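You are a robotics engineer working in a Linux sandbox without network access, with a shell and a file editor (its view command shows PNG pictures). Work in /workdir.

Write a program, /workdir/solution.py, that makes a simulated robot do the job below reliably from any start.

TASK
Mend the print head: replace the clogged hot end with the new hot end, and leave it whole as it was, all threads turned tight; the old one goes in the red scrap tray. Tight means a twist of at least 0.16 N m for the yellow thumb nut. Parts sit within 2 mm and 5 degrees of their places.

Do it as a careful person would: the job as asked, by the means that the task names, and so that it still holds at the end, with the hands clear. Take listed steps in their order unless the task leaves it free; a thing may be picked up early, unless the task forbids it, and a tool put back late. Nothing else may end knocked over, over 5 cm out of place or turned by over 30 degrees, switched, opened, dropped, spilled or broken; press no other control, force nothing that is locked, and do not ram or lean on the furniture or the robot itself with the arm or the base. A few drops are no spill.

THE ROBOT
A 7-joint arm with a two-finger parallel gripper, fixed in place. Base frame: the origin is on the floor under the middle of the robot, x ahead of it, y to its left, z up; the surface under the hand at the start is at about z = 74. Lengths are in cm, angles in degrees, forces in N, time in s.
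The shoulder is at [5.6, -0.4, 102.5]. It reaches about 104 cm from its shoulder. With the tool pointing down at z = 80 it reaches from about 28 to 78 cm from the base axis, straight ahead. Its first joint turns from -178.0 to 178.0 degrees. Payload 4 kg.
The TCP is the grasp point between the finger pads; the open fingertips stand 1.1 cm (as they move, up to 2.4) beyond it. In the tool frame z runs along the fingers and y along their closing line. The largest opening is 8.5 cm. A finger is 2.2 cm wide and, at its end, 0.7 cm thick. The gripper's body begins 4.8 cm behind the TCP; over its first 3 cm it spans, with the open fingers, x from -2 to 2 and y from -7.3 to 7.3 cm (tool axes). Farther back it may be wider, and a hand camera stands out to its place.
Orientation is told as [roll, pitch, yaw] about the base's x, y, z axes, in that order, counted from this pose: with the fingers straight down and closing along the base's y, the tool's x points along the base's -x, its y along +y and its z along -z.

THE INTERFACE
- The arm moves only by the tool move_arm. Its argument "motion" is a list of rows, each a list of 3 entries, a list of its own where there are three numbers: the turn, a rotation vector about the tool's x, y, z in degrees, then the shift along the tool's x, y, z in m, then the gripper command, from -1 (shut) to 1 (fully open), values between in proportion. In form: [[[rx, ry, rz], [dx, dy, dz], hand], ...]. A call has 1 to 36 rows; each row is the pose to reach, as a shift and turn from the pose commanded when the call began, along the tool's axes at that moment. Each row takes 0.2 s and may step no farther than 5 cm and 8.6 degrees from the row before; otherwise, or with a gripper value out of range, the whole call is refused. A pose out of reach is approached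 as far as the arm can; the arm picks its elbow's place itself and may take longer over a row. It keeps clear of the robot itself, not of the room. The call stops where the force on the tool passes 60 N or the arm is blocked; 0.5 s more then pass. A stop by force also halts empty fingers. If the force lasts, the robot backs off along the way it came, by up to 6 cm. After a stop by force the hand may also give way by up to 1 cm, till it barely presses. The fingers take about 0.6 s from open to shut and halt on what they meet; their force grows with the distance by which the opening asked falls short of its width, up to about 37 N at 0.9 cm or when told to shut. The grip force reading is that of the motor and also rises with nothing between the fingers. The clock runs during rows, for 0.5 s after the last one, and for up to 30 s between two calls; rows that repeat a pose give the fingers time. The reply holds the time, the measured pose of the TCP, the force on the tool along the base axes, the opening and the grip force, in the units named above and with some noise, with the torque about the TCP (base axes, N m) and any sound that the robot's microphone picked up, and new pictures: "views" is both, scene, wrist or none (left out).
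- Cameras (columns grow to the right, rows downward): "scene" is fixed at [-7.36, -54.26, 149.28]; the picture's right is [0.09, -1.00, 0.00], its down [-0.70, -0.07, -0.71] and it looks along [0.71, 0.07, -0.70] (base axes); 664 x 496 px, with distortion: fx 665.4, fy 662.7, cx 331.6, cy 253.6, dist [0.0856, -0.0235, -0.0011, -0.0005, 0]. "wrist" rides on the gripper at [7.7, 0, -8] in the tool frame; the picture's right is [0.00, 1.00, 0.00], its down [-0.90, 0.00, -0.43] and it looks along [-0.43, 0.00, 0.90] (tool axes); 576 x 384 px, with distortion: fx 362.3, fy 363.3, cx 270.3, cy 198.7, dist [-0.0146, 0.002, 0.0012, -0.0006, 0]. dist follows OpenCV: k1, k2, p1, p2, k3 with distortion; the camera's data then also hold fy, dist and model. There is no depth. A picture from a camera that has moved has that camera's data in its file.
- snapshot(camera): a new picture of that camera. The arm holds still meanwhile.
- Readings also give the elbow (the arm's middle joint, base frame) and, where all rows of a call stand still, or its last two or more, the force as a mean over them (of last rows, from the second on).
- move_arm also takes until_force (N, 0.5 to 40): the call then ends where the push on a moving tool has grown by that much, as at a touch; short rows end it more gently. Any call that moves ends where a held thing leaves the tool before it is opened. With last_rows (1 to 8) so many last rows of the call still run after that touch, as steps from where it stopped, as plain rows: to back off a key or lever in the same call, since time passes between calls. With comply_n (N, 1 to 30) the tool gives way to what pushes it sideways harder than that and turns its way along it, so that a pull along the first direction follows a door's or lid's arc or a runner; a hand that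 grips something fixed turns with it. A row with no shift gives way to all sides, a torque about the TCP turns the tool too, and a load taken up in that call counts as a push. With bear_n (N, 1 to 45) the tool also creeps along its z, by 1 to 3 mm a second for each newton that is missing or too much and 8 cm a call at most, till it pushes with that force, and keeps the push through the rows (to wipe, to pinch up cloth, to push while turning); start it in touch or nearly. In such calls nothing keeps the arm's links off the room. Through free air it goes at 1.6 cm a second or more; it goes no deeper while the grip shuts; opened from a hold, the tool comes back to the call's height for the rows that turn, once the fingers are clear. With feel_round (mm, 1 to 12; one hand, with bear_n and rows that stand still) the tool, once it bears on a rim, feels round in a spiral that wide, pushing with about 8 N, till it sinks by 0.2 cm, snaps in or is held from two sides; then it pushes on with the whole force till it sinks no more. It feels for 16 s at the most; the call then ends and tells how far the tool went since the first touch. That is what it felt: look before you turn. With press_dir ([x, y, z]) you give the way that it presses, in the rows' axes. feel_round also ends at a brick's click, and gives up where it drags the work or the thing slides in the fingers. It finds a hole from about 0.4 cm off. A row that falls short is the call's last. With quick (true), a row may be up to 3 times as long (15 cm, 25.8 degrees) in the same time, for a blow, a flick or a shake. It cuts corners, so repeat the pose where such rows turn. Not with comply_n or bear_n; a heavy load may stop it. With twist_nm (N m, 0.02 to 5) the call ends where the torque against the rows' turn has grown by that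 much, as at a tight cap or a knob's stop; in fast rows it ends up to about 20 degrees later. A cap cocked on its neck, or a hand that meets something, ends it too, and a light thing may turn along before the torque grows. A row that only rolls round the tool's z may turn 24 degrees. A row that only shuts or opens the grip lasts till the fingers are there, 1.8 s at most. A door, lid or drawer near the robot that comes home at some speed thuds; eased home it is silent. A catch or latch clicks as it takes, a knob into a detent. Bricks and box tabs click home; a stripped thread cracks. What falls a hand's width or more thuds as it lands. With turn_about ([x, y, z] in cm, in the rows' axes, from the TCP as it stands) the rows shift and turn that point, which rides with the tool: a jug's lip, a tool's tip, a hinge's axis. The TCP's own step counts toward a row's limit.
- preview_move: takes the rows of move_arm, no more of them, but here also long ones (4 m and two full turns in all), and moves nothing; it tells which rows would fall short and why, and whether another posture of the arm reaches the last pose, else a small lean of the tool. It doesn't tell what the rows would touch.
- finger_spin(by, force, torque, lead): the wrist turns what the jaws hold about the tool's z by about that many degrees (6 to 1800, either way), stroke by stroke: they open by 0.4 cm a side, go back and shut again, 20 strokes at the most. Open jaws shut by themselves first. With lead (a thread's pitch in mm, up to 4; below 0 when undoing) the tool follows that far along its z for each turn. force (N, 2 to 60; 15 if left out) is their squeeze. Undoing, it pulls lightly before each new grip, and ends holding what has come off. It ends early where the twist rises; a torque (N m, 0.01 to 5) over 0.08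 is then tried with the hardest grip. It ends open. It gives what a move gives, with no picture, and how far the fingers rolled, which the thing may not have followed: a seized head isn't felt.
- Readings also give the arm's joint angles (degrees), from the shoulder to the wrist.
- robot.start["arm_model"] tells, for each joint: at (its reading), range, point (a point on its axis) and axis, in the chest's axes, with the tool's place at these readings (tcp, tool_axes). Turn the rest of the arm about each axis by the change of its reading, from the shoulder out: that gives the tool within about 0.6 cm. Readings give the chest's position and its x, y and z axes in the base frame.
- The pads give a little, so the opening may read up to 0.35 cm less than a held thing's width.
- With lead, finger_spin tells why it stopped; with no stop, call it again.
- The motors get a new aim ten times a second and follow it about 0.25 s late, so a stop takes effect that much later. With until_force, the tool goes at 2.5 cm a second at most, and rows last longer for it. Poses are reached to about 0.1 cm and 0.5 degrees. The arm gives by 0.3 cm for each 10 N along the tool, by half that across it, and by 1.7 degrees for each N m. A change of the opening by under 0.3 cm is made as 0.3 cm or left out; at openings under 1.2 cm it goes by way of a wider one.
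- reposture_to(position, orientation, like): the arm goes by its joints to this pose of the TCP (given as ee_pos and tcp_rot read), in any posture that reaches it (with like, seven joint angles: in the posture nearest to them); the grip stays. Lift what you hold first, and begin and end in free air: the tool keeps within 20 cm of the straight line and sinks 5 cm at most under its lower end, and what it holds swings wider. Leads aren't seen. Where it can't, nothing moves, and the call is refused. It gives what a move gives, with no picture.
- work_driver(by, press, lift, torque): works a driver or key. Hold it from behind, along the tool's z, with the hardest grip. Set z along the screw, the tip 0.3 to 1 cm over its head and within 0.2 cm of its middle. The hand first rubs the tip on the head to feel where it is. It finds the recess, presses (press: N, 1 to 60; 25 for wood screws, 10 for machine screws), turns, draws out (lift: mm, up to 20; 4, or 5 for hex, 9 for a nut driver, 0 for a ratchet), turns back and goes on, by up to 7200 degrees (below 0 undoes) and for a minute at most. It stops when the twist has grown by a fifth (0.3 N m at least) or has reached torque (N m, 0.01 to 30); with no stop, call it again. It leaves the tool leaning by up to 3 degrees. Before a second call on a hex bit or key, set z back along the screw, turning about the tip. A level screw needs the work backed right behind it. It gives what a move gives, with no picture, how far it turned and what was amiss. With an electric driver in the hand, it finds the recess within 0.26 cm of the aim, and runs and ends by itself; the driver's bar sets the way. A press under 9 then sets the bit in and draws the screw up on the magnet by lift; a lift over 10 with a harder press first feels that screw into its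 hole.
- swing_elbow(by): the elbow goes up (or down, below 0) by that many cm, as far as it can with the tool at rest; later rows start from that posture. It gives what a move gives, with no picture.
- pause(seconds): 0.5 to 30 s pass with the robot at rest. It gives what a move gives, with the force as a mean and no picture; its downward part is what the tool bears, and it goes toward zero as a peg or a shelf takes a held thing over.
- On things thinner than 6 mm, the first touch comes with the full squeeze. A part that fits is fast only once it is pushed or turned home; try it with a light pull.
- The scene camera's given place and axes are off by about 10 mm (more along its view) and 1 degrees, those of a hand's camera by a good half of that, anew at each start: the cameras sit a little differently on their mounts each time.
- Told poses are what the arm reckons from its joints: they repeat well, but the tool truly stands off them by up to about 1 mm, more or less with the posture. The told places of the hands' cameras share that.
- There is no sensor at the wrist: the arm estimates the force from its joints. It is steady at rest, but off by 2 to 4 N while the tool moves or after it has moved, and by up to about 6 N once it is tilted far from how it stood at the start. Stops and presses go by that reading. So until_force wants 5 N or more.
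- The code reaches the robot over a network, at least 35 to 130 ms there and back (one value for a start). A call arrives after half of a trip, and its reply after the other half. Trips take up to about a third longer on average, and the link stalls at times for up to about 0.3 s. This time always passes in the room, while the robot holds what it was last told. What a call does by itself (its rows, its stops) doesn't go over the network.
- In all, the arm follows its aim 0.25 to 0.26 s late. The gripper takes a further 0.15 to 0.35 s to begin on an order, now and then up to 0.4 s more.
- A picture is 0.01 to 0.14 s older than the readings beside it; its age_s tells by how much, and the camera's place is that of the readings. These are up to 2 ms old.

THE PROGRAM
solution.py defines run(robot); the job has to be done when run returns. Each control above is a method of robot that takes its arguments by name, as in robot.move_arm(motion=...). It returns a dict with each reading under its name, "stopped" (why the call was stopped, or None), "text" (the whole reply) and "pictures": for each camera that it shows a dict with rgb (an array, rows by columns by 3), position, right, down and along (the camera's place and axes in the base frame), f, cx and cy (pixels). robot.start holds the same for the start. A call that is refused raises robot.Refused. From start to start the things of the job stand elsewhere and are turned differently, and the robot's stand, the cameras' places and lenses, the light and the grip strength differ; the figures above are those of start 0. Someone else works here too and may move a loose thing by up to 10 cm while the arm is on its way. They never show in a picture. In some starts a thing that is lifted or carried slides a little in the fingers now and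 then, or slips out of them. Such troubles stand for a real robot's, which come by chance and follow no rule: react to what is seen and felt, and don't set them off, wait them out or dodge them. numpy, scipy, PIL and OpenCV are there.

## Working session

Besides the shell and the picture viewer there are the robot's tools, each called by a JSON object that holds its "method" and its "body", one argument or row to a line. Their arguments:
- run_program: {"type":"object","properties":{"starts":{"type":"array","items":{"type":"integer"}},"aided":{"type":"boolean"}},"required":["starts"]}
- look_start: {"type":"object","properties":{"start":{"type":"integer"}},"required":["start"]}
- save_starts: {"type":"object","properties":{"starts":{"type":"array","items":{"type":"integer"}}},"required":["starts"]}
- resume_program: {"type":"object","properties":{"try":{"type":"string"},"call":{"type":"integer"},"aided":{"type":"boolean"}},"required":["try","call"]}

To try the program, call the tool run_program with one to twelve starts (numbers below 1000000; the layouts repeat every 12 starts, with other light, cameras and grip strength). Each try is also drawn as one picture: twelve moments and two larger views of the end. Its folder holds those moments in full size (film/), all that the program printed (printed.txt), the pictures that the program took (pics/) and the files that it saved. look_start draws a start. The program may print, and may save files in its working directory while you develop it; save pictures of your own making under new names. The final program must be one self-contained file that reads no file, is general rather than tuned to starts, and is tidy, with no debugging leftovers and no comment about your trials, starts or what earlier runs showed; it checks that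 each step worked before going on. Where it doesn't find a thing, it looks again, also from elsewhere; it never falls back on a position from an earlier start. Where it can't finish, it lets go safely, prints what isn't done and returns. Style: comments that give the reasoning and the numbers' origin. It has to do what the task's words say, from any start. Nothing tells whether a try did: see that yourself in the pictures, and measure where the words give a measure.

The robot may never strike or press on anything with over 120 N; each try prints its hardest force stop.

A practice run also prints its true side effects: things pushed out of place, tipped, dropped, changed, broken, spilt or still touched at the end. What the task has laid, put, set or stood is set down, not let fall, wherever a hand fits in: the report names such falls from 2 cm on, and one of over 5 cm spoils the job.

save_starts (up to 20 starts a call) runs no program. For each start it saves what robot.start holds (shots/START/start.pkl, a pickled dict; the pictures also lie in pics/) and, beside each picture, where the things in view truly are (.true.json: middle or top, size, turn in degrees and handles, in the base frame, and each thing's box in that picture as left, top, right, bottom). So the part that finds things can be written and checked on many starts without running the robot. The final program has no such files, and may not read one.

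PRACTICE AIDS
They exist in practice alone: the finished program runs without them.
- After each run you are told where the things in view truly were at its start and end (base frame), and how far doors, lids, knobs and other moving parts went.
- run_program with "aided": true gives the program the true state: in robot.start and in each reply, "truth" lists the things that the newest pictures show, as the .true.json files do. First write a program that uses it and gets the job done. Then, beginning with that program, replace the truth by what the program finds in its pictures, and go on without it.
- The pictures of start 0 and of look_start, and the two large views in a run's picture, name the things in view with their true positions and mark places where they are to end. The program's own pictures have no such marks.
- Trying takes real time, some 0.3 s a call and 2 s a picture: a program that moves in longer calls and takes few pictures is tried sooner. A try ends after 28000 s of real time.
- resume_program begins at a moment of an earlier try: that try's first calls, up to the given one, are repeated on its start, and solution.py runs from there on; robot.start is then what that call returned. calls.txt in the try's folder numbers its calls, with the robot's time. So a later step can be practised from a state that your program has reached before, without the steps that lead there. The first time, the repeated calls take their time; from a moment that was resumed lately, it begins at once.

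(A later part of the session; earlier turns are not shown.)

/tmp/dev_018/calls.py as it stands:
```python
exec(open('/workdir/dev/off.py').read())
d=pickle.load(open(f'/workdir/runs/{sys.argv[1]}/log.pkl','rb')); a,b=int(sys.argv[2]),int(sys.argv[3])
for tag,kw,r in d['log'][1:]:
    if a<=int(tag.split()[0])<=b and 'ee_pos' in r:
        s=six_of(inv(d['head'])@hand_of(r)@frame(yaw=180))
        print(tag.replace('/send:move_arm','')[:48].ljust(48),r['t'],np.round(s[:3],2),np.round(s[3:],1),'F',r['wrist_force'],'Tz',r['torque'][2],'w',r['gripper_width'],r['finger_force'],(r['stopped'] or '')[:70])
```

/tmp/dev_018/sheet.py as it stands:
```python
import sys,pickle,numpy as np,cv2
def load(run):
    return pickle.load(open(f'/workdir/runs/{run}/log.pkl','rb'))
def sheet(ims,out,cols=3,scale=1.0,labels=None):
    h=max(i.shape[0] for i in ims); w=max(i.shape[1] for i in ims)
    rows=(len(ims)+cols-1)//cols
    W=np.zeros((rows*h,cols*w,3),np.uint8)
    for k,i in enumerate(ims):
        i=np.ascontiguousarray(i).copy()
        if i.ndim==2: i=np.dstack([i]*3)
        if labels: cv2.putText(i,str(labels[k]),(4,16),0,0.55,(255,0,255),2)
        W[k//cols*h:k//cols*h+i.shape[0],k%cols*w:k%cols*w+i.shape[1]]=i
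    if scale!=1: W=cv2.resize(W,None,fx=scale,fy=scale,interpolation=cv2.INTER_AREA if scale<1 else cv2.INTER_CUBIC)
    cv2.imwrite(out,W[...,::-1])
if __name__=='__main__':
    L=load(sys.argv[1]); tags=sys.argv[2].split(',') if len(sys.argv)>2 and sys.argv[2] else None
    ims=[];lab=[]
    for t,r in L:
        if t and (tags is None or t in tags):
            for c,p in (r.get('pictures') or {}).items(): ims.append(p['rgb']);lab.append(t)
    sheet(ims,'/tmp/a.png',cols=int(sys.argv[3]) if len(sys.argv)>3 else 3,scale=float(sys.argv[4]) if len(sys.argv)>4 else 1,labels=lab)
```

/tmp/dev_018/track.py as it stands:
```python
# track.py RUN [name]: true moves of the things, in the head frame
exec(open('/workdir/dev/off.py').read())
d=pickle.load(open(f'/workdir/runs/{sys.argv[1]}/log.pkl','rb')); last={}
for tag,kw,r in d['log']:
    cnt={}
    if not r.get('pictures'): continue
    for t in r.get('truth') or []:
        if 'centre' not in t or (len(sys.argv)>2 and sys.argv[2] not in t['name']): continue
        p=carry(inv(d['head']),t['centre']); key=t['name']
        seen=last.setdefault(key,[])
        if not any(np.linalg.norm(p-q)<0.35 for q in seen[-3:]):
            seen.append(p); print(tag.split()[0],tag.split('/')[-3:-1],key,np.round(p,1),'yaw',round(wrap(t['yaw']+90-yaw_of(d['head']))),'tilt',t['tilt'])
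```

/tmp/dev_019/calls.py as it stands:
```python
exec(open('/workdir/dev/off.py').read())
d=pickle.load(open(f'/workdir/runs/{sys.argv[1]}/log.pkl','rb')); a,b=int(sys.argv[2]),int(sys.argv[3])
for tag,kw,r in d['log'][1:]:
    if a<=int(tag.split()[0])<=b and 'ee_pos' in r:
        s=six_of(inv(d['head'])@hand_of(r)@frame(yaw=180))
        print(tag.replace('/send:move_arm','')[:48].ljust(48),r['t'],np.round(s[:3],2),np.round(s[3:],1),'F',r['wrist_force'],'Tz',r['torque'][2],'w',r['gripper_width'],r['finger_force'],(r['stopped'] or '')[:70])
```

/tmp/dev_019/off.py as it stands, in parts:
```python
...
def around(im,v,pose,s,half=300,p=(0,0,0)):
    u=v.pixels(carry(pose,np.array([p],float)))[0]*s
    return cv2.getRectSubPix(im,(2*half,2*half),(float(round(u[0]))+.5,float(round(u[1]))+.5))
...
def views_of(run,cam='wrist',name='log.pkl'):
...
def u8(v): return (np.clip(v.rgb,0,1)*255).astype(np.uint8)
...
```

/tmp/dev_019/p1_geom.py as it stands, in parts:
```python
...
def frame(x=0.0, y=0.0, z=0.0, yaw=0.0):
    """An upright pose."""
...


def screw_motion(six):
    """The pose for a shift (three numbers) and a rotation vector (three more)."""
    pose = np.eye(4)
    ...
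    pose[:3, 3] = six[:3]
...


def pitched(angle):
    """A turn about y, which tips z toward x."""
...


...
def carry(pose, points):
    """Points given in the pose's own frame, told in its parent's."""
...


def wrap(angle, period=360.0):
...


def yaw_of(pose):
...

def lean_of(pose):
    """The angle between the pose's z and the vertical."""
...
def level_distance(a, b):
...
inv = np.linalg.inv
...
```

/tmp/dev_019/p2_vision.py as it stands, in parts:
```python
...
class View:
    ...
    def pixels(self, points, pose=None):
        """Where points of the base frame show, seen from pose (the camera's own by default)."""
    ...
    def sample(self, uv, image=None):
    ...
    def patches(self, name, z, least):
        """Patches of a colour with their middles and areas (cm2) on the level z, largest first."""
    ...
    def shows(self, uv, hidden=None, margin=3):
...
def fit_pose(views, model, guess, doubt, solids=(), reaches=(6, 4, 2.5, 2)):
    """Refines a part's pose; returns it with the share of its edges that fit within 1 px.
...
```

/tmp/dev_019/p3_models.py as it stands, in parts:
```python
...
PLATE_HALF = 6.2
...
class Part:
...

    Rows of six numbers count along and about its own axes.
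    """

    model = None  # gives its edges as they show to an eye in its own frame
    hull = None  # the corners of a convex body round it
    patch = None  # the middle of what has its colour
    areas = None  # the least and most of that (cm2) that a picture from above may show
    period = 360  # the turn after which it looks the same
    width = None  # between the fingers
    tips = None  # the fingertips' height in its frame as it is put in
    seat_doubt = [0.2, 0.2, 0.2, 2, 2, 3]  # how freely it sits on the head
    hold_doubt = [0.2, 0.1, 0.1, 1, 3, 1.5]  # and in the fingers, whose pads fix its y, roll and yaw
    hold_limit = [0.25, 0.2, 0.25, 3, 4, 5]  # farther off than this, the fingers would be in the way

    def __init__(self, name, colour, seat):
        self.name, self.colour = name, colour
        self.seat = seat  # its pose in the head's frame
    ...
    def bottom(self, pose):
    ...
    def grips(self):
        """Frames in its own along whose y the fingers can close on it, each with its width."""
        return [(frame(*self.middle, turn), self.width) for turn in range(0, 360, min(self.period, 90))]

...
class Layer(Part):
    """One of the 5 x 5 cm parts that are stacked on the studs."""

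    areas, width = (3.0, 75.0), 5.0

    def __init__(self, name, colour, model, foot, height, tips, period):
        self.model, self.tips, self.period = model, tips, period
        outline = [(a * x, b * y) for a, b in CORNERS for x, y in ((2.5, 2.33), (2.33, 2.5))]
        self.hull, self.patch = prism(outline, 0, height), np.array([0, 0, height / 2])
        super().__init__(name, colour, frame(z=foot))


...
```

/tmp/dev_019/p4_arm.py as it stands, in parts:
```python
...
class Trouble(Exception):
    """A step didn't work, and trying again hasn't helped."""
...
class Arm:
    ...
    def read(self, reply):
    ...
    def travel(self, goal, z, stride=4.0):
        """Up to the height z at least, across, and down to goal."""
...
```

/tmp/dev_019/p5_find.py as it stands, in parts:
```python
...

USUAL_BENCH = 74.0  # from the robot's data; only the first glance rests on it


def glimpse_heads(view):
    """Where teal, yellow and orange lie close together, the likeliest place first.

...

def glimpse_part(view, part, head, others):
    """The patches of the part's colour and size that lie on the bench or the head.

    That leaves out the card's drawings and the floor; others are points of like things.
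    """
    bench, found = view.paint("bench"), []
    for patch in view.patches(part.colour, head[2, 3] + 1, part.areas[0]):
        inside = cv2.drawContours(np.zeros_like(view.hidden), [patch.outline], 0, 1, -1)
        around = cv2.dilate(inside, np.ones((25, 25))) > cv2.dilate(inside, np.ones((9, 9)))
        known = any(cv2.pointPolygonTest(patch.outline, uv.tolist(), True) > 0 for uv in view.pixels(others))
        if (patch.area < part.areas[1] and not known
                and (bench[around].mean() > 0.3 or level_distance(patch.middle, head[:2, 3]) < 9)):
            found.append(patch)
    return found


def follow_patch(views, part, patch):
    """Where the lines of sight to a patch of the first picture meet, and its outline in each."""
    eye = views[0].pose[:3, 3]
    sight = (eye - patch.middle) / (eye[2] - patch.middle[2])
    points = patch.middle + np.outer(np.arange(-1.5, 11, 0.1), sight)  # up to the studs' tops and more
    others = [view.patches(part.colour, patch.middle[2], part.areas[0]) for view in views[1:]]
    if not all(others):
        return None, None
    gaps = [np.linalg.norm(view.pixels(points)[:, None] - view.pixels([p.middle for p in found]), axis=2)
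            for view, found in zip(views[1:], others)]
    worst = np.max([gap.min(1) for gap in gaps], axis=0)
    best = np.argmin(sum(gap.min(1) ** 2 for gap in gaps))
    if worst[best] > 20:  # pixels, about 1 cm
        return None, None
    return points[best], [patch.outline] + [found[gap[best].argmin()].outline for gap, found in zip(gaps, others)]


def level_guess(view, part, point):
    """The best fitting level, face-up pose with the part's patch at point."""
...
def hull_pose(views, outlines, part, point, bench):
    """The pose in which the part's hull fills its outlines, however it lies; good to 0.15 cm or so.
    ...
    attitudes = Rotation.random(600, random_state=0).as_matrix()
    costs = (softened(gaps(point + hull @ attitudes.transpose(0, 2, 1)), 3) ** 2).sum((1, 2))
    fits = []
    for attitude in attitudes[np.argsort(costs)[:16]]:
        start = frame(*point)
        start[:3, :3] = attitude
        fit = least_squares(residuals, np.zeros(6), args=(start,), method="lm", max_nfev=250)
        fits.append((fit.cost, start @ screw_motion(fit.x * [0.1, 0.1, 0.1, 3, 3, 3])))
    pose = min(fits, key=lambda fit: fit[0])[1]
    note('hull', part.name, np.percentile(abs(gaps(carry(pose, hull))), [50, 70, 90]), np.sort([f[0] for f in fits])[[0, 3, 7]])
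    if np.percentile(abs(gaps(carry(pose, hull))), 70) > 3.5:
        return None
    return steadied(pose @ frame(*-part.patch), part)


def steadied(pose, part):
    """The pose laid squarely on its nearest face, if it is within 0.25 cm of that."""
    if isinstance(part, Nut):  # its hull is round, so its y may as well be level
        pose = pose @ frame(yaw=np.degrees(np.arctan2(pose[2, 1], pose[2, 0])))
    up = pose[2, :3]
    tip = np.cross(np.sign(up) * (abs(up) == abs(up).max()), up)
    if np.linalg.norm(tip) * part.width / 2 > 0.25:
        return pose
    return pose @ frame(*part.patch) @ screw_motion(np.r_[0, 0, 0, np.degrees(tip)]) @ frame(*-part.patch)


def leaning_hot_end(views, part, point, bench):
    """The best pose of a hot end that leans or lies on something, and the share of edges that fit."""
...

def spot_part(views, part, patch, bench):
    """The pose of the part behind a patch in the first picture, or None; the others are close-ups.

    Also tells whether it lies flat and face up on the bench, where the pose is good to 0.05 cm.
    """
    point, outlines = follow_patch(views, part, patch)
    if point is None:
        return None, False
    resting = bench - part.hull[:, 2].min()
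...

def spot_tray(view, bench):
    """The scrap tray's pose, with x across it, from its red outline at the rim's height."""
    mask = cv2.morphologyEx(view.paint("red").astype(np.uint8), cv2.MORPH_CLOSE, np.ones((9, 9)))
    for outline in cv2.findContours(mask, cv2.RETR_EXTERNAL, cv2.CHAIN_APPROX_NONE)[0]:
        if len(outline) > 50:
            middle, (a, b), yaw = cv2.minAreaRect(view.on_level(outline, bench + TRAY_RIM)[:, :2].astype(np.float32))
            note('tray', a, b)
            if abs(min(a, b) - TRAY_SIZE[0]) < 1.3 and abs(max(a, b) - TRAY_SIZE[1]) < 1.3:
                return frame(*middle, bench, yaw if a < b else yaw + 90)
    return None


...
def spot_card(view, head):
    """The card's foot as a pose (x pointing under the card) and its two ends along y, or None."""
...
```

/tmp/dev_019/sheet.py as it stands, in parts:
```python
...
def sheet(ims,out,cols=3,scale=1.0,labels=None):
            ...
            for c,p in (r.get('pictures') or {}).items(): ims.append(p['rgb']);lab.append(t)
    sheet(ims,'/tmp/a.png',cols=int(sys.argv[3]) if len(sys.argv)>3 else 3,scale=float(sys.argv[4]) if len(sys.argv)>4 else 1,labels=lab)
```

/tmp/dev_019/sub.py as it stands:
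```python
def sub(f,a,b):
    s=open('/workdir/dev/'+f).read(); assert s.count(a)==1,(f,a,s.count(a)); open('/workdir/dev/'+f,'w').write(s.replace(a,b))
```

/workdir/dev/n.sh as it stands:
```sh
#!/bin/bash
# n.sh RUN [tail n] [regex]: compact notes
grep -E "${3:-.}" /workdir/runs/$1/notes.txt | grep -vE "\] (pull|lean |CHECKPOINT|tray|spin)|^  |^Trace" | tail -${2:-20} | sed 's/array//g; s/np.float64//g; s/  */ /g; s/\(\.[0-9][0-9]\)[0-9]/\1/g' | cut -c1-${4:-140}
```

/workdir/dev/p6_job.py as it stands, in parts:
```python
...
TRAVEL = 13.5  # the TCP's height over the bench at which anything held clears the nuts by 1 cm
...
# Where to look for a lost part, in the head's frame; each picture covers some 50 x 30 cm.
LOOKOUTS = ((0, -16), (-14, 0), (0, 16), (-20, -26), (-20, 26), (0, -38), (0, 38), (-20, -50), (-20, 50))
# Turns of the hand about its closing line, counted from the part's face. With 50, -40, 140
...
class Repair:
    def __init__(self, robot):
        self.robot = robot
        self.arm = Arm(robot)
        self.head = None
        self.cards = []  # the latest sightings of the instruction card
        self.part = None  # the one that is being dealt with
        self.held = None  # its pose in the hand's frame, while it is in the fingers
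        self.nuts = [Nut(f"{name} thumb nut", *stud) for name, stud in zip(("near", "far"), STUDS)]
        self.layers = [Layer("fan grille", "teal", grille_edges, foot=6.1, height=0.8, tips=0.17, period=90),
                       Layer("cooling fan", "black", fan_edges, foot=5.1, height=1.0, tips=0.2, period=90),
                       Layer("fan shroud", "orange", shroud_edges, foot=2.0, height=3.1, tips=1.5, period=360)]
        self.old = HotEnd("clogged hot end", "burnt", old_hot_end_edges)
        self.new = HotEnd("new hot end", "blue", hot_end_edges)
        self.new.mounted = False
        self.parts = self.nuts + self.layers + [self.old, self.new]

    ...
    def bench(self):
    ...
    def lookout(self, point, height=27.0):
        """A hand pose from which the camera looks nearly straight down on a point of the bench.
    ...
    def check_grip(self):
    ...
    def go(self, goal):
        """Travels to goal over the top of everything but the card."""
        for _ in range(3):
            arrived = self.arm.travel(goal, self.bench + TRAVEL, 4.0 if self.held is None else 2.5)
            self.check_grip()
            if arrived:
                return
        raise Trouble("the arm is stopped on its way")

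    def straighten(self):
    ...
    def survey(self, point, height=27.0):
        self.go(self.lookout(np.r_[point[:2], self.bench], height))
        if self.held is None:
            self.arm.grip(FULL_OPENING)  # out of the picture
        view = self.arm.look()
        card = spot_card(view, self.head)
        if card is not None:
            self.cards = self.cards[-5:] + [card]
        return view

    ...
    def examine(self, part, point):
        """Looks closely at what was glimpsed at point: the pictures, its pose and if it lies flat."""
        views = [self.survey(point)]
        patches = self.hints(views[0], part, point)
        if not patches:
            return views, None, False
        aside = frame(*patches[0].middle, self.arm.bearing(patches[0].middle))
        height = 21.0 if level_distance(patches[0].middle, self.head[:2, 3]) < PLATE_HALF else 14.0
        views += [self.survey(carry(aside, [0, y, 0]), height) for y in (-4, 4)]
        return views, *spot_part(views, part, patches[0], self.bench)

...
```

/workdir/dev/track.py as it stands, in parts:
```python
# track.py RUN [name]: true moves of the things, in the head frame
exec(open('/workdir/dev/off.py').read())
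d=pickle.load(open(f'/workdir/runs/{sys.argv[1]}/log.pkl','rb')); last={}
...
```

```bash
cd /workdir && dev/n.sh 020_start12 400 "cooling|width|down" | awk -F'[][]' '$2>318 && $2<392' | grep -v "on head\|flat\|hull" | cut -c1-125; python3 dev/track.py 020_start12 cooling | tail -5 | cut -c1-120; python3 dev/calls.py 020_start11 384 434 | awk 'NR%4==1 || NR>46' | sed 's/take_off\/fetch\///; s/  */ /g' | cut -c1-150; for s in 0 1 2 3 5 7 8 10 11 12; do python3 dev/track.py 020_start$s grille | grep -E "tilt 1[0-9][0-9]" | head -1| sed "s/^/$s /"; done
```

```text
[328] located cooling fan False [-17.56 1.81 1.07 -9.52 179.74 -0. ] 180.0
[328] grasp cooling fan ((6.63), ([ -0.6, 0. , 0.8, 97.5, -97.5, -45.5]), 5.7, 50, -76) 4
[333] spot cooling fan (-26, 14) 90 -40.0 -180.0
[340] down 76.84 [-0.28 -0.04 0.23 0.10 0. -0.17]
[354] located cooling fan False [-17.56 1.80 1.04 -8.87 179.78 -0. ] 180.0
[354] grasp cooling fan ((10.01), ([ 0.5, 0. , 0.7, 104.1, 104.1, 37.9]), 6.3, 40, 104) 4
[359] spot cooling fan (-26, 14) -90 50.0 0.0
[368] down 76.78 [0.15 0.02 0.19 0.32 0. 0.03]
[377] set down cooling fan -0.10
start [] black cooling fan [-0.   0.   5.6] yaw 0 tilt 0
315 ['survey', 'look'] black cooling fan [-17.7   1.9   1. ] yaw 6 tilt 8
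386 ['survey', 'look'] black cooling fan [-26.1  14.5   2.5] yaw -7 tilt 90
418 ['survey', 'look'] black cooling fan [-14.2  27.9   2.5] yaw -1 tilt 90
384 pick/go/travel/glide/dropping 618.0 [-14.69 -6.64 9.28] [ 32. -11.8 -39.9] F [1.0, 2.0, -0.3] Tz 0.04 w 6.33 0.1 
388 pick/close_round/settle/glide 623.6 [-12.11 -3.68 3.43] [ 31.7 -12. -39.6] F [-1.0, -1.0, 3.7] Tz 0.04 w 6.37 1.2 
392 pick/close_round/settle/glide 626.7 [-12.17 -3.59 3.39] [ 31.9 -11.8 -39.6] F [-1.6, 1.1, 3.3] Tz -0.13 w 6.37 1.1 
396 pick/close_round/settle/glide 629.7 [-12.09 -3.6 3.37] [ 31.9 -11.8 -39.6] F [-1.4, -1.2, 4.2] Tz 0.07 w 6.37 0.8 
400 locate/survey/go/travel/rise/ 635.6 [-13.79 -5.46 26.85] [ 32.1 -12. -39.8] F [0.4, 1.4, -1.4] Tz -0.19 w 6.29 0.1 
404 locate/survey/go/travel/glide 641.7 [ -4.47 -13.84 26.78] [ -4.4 -19.6 -25.8] F [1.3, 2.3, -1.9] Tz -0.2 w 8.51 0.1 
408 locate/survey/look 645.7 [-18.86 1.46 27.02] [ -2.9 -20.1 -16.7] F [0.5, 1.8, -1.6] Tz -0.21 w 8.51 0.1 
412 locate/examine/survey/look 652.3 [-14.75 -1.53 26.98] [ -3.1 -19.9 -18.7] F [1.3, 0.4, -2.2] Tz -0.1 w 8.51 0.0 
416 locate/survey/look 660.3 [-24.8 24.77 27.03] [ 2.4 -19.8 14.2] F [1.1, -0.1, -0.3] Tz -0.06 w 8.51 0.1 
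420 locate/examine/survey/look 667.9 [-47.3 21.17 26.99] [ 3.8 -19.8 21.8] F [0.5, 0.6, -1.9] Tz -0.01 w 8.51 0.0 
424 locate/survey/go/travel/glide 678.1 [-4.89 36.39 26.75] [ 3.3 -19.6 20.3] F [0.5, 2.0, -0.7] Tz -0.19 w 8.51 0.1 
428 locate/examine/survey/go/trav 682.2 [-7.13 59.24 27.21] [ 8.1 -19.4 39.5] F [-2.9, -25.8, 4.3] Tz 1.25 w 8.51 0.0 
430 locate/examine/survey/go/trav 683.7 [-7.18 59.21 27.33] [ 7.4 -19.7 39.2] F [-3.6, -46.9, 11.8] Tz 2.32 w 8.4 0.1 
431 locate/examine/survey/go/trav 684.9 [-7.26 59.3 27.48] [ 8.9 -19.1 40.1] F [-1.0, -4.1, 0.6] Tz 0.2 w 8.51 0.1 stopped in row 1: the arm was block
432 locate/examine/survey/go/trav 685.7 [-7.25 59.05 27.62] [ 6.7 -19.7 38.6] F [-5.9, -19.3, 6.1] Tz 1.1 w 8.51 0.1 
433 locate/examine/survey/go/trav 686.5 [-7.15 59.2 27.52] [ 7.9 -20. 39.5] F [-6.6, -33.3, 11.9] Tz 1.99 w 8.51 0.1 
434 locate/examine/survey/go/trav 687.2 [-7.2 59.18 27.5 ] [ 7.9 -19.8 39.1] F [-7.8, -47.0, 17.4] Tz 2.82 w 8.51 0.1 
0 315 ['survey', 'look'] teal fan grille [-9.9  8.5  0.5] yaw -47 tilt 180
3 234 ['survey', 'look'] teal fan grille [-10.    4.8   1.1] yaw -42 tilt 162
5 351 ['survey', 'look'] teal fan grille [-9.6 -3.4  0.4] yaw -161 tilt 180
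8 252 ['survey', 'look'] teal fan grille [-10.2   3.9   0.4] yaw -54 tilt 180
```

```bash
cd /workdir
cat > /tmp/f.py <<'E'
exec(open('/workdir/dev/off.py').read())
ims=[];t=[]
for s in (3,7,10,11,1,8):
    V,d=views_of(f'020_start{s}'); H=d['head']
    xs,ys=np.meshgrid(np.arange(45,-60,-.33),np.arange(90,-90,-.33),indexing='ij'); P=carry(H,np.stack([xs,ys,0*xs],-1))
    im=np.zeros(xs.shape+(3,),np.float32); best=np.full(xs.shape,1e9)
    for v in V:
        if 'survey' not in v.tag or v.pose[2,3]<100: continue
        uv=v.pixels(P); dist=np.linalg.norm(P[...,:2]-v.pose[:2,3],axis=-1); ok=v.shows(uv)&(dist<best)&(dist<45)
        im[ok]=v.sample(uv)[ok]; best[ok]=dist[ok]
    im=(np.clip(im,0,1)*255).astype(np.uint8)
    for y in range(-80,81,20): cv2.putText(im,str(y),(int((90-y)*3)-8,310),0,.35,(255,0,255))
    ims.append(im); t.append(str(s))
G=[]
for s,n in ((5,351),(8,252),(1,0),(7,0)):
    V,d=views_of(f'020_start{s}'); H=d['head']
    for v in V:
        if v.tag[0]!='s' and 'examine' in v.tag and v.pose[2,3]<100 and int(v.tag.split()[0])>=n:
            g=[t_ for t_ in v.r['truth'] if 'grille' in t_['name']]
            if g and level_distance(g[0]['centre'],v.pose[:2,3])<7 and g[0]['centre'][2]<74.6:
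                G.append(around(cv2.resize(u8(v),None,fx=2.5,fy=2.5,interpolation=cv2.INTER_CUBIC),v,frame(*g[0]['centre']),2.5,159)[:,23:-22]); print(s,v.tag[:4],g[0]['tilt']); break
ims+=[np.hstack(G[:2])[:ims[0].shape[0],:ims[0].shape[1]],np.hstack(G[2:])[:ims[0].shape[0],:ims[0].shape[1]]]; t+=['flipped','up']
ims=[cv2.resize(i,ims[0].shape[1::-1]) for i in ims]
sheet(ims,'/tmp/a.png',3,1,t)
E
python3 /tmp/f.py
```

```text
5 362  180
8 263  180
7 368  0
```

View /tmp/a.png

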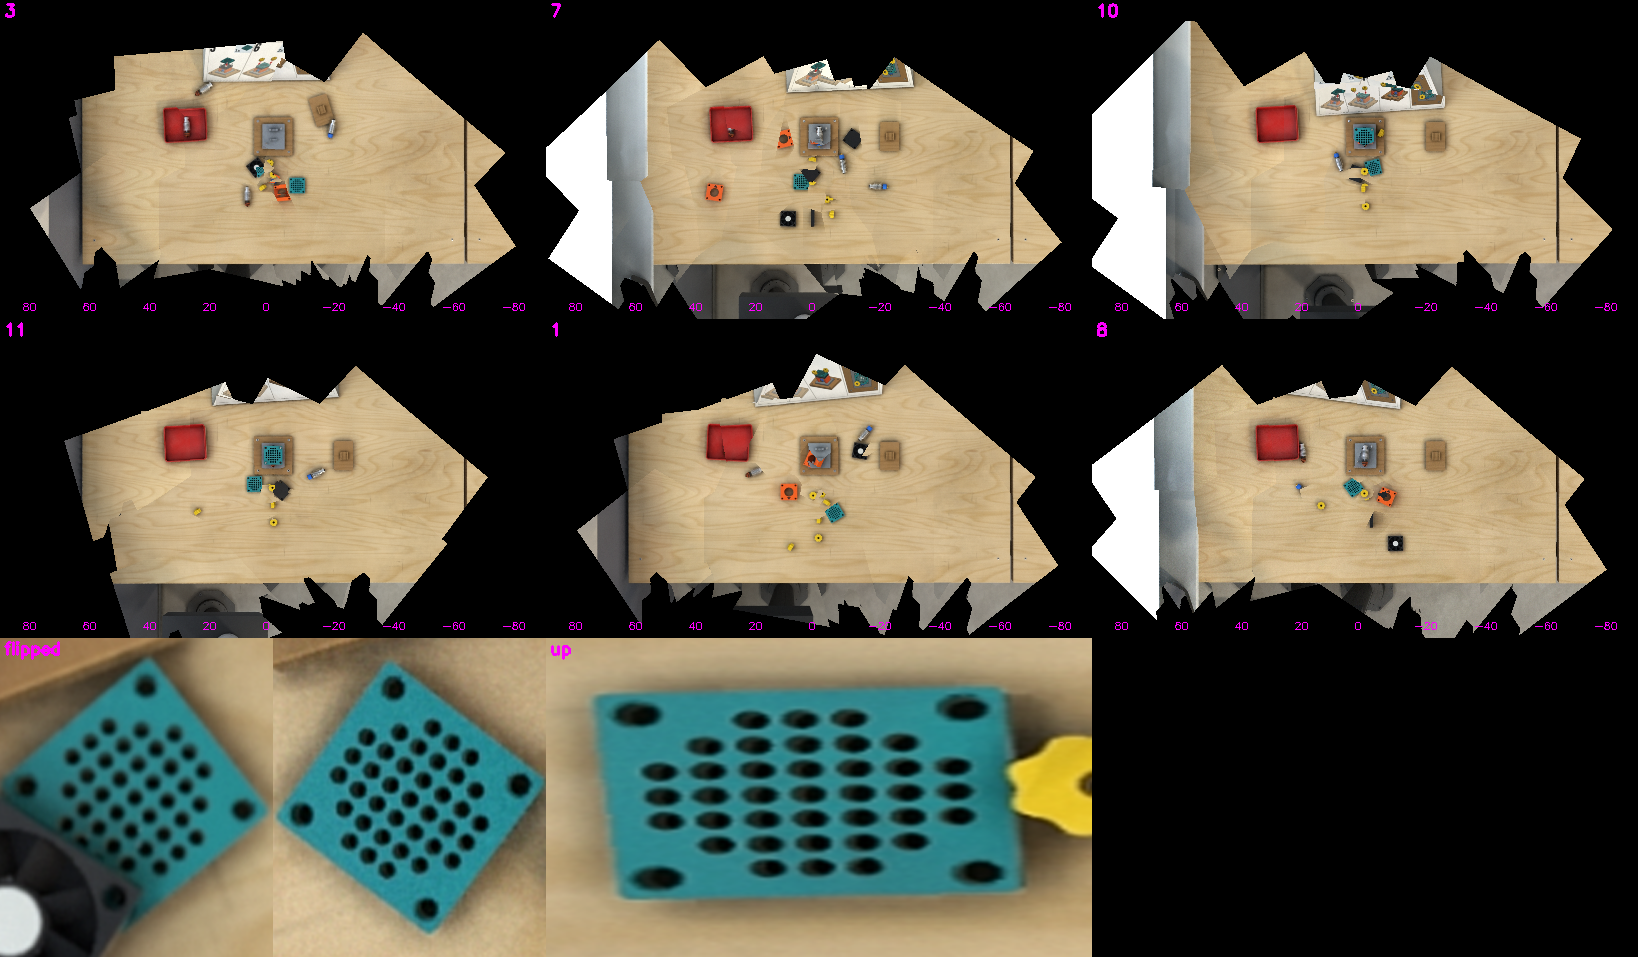

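```bash
cd /workdir
python3 - <<'E'
exec(open('/workdir/dev/sub.py').read())
s=open('dev/p5_find.py').read()
a=s.index('def glimpse_part('); b=s.index('def follow_patch(')
s=s[:a]+'''def glimpse_part(view, part, head, others):
    """The patches of the part's colour and size on the bench, but for those at the points others.

    The card's drawings have the same colours, so all within its white outline is left out.
    """
    white = [patch.outline for patch in view.patches("white", head[2, 3], 30.0)
             if carry(inv(head), patch.middle)[0] > PLATE_HALF + 2]
    card = [cv2.convexHull(np.vstack(white))] if white else []
    found = []
    for patch in view.patches(part.colour, head[2, 3] + 1, part.areas[0]):
        place = carry(inv(head), patch.middle)[:2]
        clashes = ([(outline, view.pixels(patch.middle)) for outline in card]
                   + [(patch.outline, uv) for uv in view.pixels(others)])
        if (patch.area < part.areas[1] and (place > WORK_AREA[0]).all() and (place < WORK_AREA[1]).all()
                and all(cv2.pointPolygonTest(outline, uv.tolist(), False) < 0 for outline, uv in clashes)):
            found.append(patch)
    return found


'''+s[b:]
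a=s.index('def spot_part('); b=s.index('def spot_tray(')
s=s[:a]+'''def shows_mark(views, part, pose):
    """1 where a layer's mark shows at this pose, -1 where it should and doesn't, else 0."""
    if part.mark is None:
        return 0
    points = carry(pose, np.add(part.mark, [[0, 0, 0], [0, 1.2, 0], [0, -1.2, 0]]))
    contrasts = []
    for view in views:
        sight, uv = view.pose[:3, 3] - points[0], view.pixels(points)
        if sight @ pose[:3, 2] > 0.35 * np.linalg.norm(sight) and view.shows(uv).all():
            red = view.sample(uv)[:, 0] + 0.05
            contrasts.append(min(abs(red[1:] - red[0]) / np.maximum(red[1:], red[0])))
    note(None, 'mark', contrasts)
    return 0 if not contrasts else 1 if np.median(contrasts) > 0.35 else -1


def right_way_round(views, part, pose, flips):
    """Of the ways in which a layer's outline is the same, the one that its mark shows.

    Where that leaves a choice, it is taken to have turned as little as may be.
    """
    ways = [pose @ frame(*part.patch, turn) @ pitched(flip) @ frame(*-part.patch)
            for turn in range(0, 360, 90) for flip in flips]
    if part.mark is None:  # both of its faces are alike
        return max(ways, key=lambda way: (way[2, 2] > -0.1, np.trace(way[:3, :3].T @ part.pose[:3, :3])))
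    return max(ways, key=lambda way: (shows_mark(views, part, way), np.trace(way[:3, :3].T @ part.pose[:3, :3])))


def flat_pose(views, part, point, bench):
    """The part's pose if it lies flat and face up at point, good to 0.05 cm, and the share that fits."""
    resting = bench - part.hull[:, 2].min()
    pose = level_guess(views[-1], part, np.r_[point[:2], resting + part.patch[2]])
    if pose is None:
        return None, 0.0
    for _ in range(2):  # the guess still pulls on the first fit
        pose, share = fit_pose(views, part.model, pose, [0.3, 0.3, 0.3, 0, 0, 4], reaches=(4, 3, 2))
        if isinstance(part, Layer):
            pose = right_way_round(views, part, pose, [0])
    note('flat', part.name, share, pose[2, 3] - resting, point[2] - resting - part.patch[2])
    if abs(pose[2, 3] - resting) > 0.2 or shows_mark(views, part, pose) < 0:  # an upturned nut's knob is 0.4 cm low
        return None, 0.0
    return frame(z=resting - pose[2, 3]) @ pose, share


def spot_part(views, part, patch, bench):
    """The pose of the part behind a patch in the first picture, or None; the others are close-ups.

    Also tells whether it lies flat and face up on the bench.
    """
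    point, outlines = follow_patch(views, part, patch)
    if point is None:
        return None, False
    pose, share = flat_pose(views[1:], part, point, bench)
    if isinstance(part, HotEnd):
        leaning, its_share = leaning_hot_end(views[1:], part, point, bench)
        note('leaning', its_share)
        if its_share > max(share + 0.08, 0.55):  # lying flat is the likelier
            return leaning, False
        return (pose, True) if share > 0.55 else (None, False)
    if share > 0.55:
        return pose, True
    pose = hull_pose(views, outlines, part, point, bench)
    if pose is not None and isinstance(part, Layer):
        pose = right_way_round(views, part, pose, [0, 180])
    return pose, False


'''+s[b:]
open('dev/p5_find.py','w').write(s)
sub('p5_find.py','''USUAL_BENCH = 74.0  # from the robot's data; only the first glance rests on it
''','''USUAL_BENCH = 74.0  # from the robot's data; only the first glance rests on it
# The corners of the bench's part in which the hand may work, in the head's frame. The bench
# ends 42 cm in front of the head, and a wall or cabinet may stand 57 cm to its side.
WORK_AREA = ((-40.0, -46.0), (25.0, 46.0))
''')
sub('p5_find.py','''    pose = min(fits, key=lambda fit: fit[0])[1]
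''','''    pose = min(fits, key=lambda fit: fit[0])[1]
''')
sub('p5_find.py','''    return steadied(pose @ frame(*-part.patch), part)
''','''    return steadied(pose @ frame(*-part.patch), part, bench)
''')
sub('p5_find.py','''def steadied(pose, part):
    """The pose laid squarely on its nearest face, if it is within 0.25 cm of that."""''','''def steadied(pose, part, bench):
    """The pose laid squarely on its nearest face, if that is within 0.25 cm of the bench."""''')
sub('p5_find.py','''    if np.linalg.norm(tip) * part.width / 2 > 0.25:
        return pose
    return pose @ frame(*part.patch) @ screw_motion(np.r_[0, 0, 0, np.degrees(tip)]) @ frame(*-part.patch)
''','''    square = pose @ frame(*part.patch) @ screw_motion(np.r_[0, 0, 0, np.degrees(tip)]) @ frame(*-part.patch)
    afloat = part.bottom(square) - bench
    if np.linalg.norm(tip) * part.width / 2 > 0.25 or afloat > 0.25:
        return pose
    return frame(z=-afloat) @ square
''')
sub('p3_models.py','''    period = 360  # the turn after which it looks the same
''','''    mark = None  # a point of its face that stands out from what lies 1.2 cm to each side
    period = 360  # the turn after which it looks the same
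''')
sub('p3_models.py','''tips, period):
        self.model, self.tips, self.period = model, tips, period
''','''tips, mark):
        self.model, self.tips, self.mark = model, tips, mark
''')
sub('p3_models.py','''    areas, width = (3.0, 75.0), 5.0
''','''    areas, period, width = (3.0, 75.0), 90, 5.0
''')
sub('p3_models.py','''    period = 360  # the turn after which it looks the same''','''    period = 360  # the turn after which its outline is the same''')
sub('p3_models.py','range(0, 360, min(self.period, 90))','range(0, 360, self.period)')
sub('p6_job.py','''        self.layers = [Layer("fan grille", "teal", grille_edges, foot=6.1, height=0.8, tips=0.17, period=90),
                       Layer("cooling fan", "black", fan_edges, foot=5.1, height=1.0, tips=0.2, period=90),
                       Layer("fan shroud", "orange", shroud_edges, foot=2.0, height=3.1, tips=1.5, period=360)]
''','''        self.layers = [  # the marks are the fan's label and the shroud's triangle
            Layer("fan grille", "teal", grille_edges, foot=6.1, height=0.8, tips=0.17, mark=None),
            Layer("cooling fan", "black", fan_edges, foot=5.1, height=1.0, tips=0.2, mark=(0, 0, 1.0)),
            Layer("fan shroud", "orange", shroud_edges, foot=2.0, height=3.1, tips=1.5, mark=(-1.88, 0, 3.1))]
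''')
sub('p6_job.py','''LOOKOUTS = ((0, -16), (-14, 0), (0, 16), (-20, -26), (-20, 26), (0, -38), (0, 38), (-20, -50), (-20, 50))''','''LOOKOUTS = ((0, -16), (-16, 0), (0, 16), (-24, 28), (2, 36), (-30, 0), (-24, -28), (2, -36))''')
sub('p6_job.py','''        self.go(self.lookout(np.r_[point[:2], self.bench], height))
''','''        place = np.clip(carry(inv(self.head), np.r_[point[:2], self.bench])[:2], *np.multiply(WORK_AREA, 0.92))
        self.go(self.lookout(carry(self.head, [*place, 0]), height))
''')
sub('p6_job.py','''        for _ in range(3):
            arrived = self.arm.travel(goal, self.bench + TRAVEL, 4.0 if self.held is None else 2.5)
            self.check_grip()
            if arrived:
                return
        raise Trouble("the arm is stopped on its way")
''','''        start = self.arm.aim.copy()
        arrived = self.arm.travel(goal, self.bench + TRAVEL, 4.0 if self.held is None else 2.5)
        self.check_grip()
        if not arrived:
            self.arm.travel(start, self.bench + TRAVEL, 2.5)
            raise Trouble("the arm is stopped on its way")
''')
sub('p6_job.py','''        views += [self.survey(carry(aside, [0, y, 0]), height) for y in (-4, 4)]''','''        views += [self.survey(carry(aside, [x, y, 0]), height) for x, y in ((-6, 0), (0, -6), (0, 5))]''')
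E
cat > /tmp/g.py <<'E'
exec(open('/workdir/dev/off.py').read())
import re
msgs=[]
def note(*a):
    if a[0]!='lean': msgs.append(' '.join(str(np.round(x,2)) if isinstance(x,(float,np.floating,np.ndarray,list)) else str(x) for x in a if x is not None))
def job_of(d,V):
    class R: start=d['log'][0][2]
    job=Repair(R); job.head=d['head']
    for p in job.parts: p.pose=job.head@p.seat; p.mounted=False
    for v in V[:40]:
        c=spot_card(v,job.head) if 'survey' in v.tag else None
        if c: job.cards=job.cards[-5:]+[c]
    return job
def key_of(p): return {'new':'new hot','clo':'clogged'}.get(p.name[:3],p.name.split()[-1] if 'cool' not in p.name else 'cooling')
def truth_of(v,p,near):
    T=[t for t in v.r['truth'] if key_of(p) in t['name'] and 'centre' in t]
    return min(T,key=lambda t:np.linalg.norm(t['centre']-near)) if T else None
def cases(run):
    V,d=views_of(run); job=job_of(d,V)
    for l in open(f'/workdir/runs/{run}/notes.txt'):
        if ' located ' not in l: continue
        n=int(l[1:l.index(']')]); i=[i for i,v in enumerate(V) if v.tag.startswith(f'{n} ')][0]; j=i
        while 'examine' in V[j-1].tag and V[j].pose[2,3]<job.bench+33: j-=1
        part=[p for p in job.parts if p.name in l][0]
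        old=job.head@screw_motion(np.array(l[l.rindex('[')+1:l.rindex(']')].split(),float))
        yield job,V,n,V[j:i+1],part,old,'True' in l
E
cat > /tmp/g1.py <<'E'
exec(open('/tmp/g.py').read())
from multiprocessing import Pool
def one(s):
    out=[]
    for job,V,n,views,part,old,was in cases(f'020_start{s}'):
        part.pose=old; c=carry(old,part.patch); t=truth_of(views[-1],part,c)
        P=sorted(glimpse_part(views[0],part,job.head,np.zeros((1,3))),key=lambda p:level_distance(p.middle,c))
        if not P: out.append(f'{s} {n} {part.name} NO HINT'); continue
        msgs.clear(); pose,flat=spot_part(views,part,P[0],job.bench)
        if pose is None: out.append(f'{s} {n} {part.name} NONE {msgs}'); continue
        m=carry(pose,part.middle if not isinstance(part,HotEnd) else [-.3,0,0]); e=np.linalg.norm(m-t['centre']); lean=lean_of(pose)
        bad= e>0.35 or (abs(lean-t['tilt'])>10 and not isinstance(part,HotEnd) and not ('grille' in part.name and abs(180-lean-t['tilt'])<10)) or ('shroud' in part.name and flat and abs(wrap(yaw_of(pose)-t['yaw']-90))>10)
        if bad: out.append(f"{s} {n} {part.name} flat={flat} e={e:.2f} lean={lean:.0f} true={t['tilt']} z={t['centre'][2]-74:.1f} "+'|'.join(x for x in msgs if x.startswith(('hull','flat')))[-70:])
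        else: out.append('.' if flat else 'o')
    return out
with Pool(5) as p: R=sum(p.map(one,[0,1,2,3,5,7,8,10,11,12]),[])
print(''.join(x for x in R if len(x)==1)); print('\n'.join(x[:170] for x in R if len(x)>1))
E
nproc; time python3 /tmp/g1.py
```

```text
2multiprocessing.pool.RemoteTraceback: 
"""
Traceback (most recent call last):
  File "/tmp/g1.py", line 11, in one
    m=carry(pose,part.middle if not isinstance(part,HotEnd) else [-.3,0,0]); e=np.linalg.norm(m-t['centre']); lean=lean_of(pose)
                                                                                                ~^^^^^^^^^^
TypeError: 'NoneType' object is not subscriptable
"""

The above exception was the direct cause of the following exception:

Traceback (most recent call last):
  File "/tmp/g1.py", line 16, in <module>
    with Pool(5) as p: R=sum(p.map(one,[0,1,2,3,5,7,8,10,11,12]),[])
                             ~~~~~^^^^^^^^^^^^^^^^^^^^^^^^^^^^^^
TypeError: 'NoneType' object is not subscriptable

real	0m32.799s
user	0m54.026s
sys	0m6.620s
```

```bash
cd /workdir; ls dev; wc -l dev/p*.py; cat dev/build.sh
```

```text
build.sh
calls.py
geo.py
hooks.py
lib0.py
n.sh
off.py
p1_geom.py
p2_vision.py
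p3_models.py
p4_arm.py
p5_find.py
p6_job.py
sheet.py
show.py
sub.py
t_all.py
t_asm.py
t_dis.py
t_drop.py
t_nut.py
t_nut2.py
t_nut3.py
t_phase1.py
track.py
   80 dev/p1_geom.py
  252 dev/p2_vision.py
  238 dev/p3_models.py
  256 dev/p4_arm.py
  312 dev/p5_find.py
  620 dev/p6_job.py
 1758 total
#!/bin/bash
# build.sh                      clean build
# build.sh t_x.py [run tag]     dev build, optionally with a checkpoint embedded
cd /workdir
if [ -z "$1" ]; then cat dev/p[0-9]_*.py | grep -v '^\s*note(' > solution.py
else
  cat dev/p[0-9]_*.py dev/hooks.py > solution.py
  if [ -n "$2" ]; then python3 -c "
import pickle,base64,sys
c=pickle.load(open('runs/$2/check.pkl','rb'))['$3']; print('resume call',c['n'],file=sys.stderr)
print('STATE =',repr(base64.b64encode(pickle.dumps(c)).decode()))" >> solution.py; fi
  cat dev/$1 >> solution.py
fi
python3 -c "import ast;ast.parse(open('/workdir/solution.py').read())" && python3 -m pyflakes solution.py 2>/dev/null | head
```

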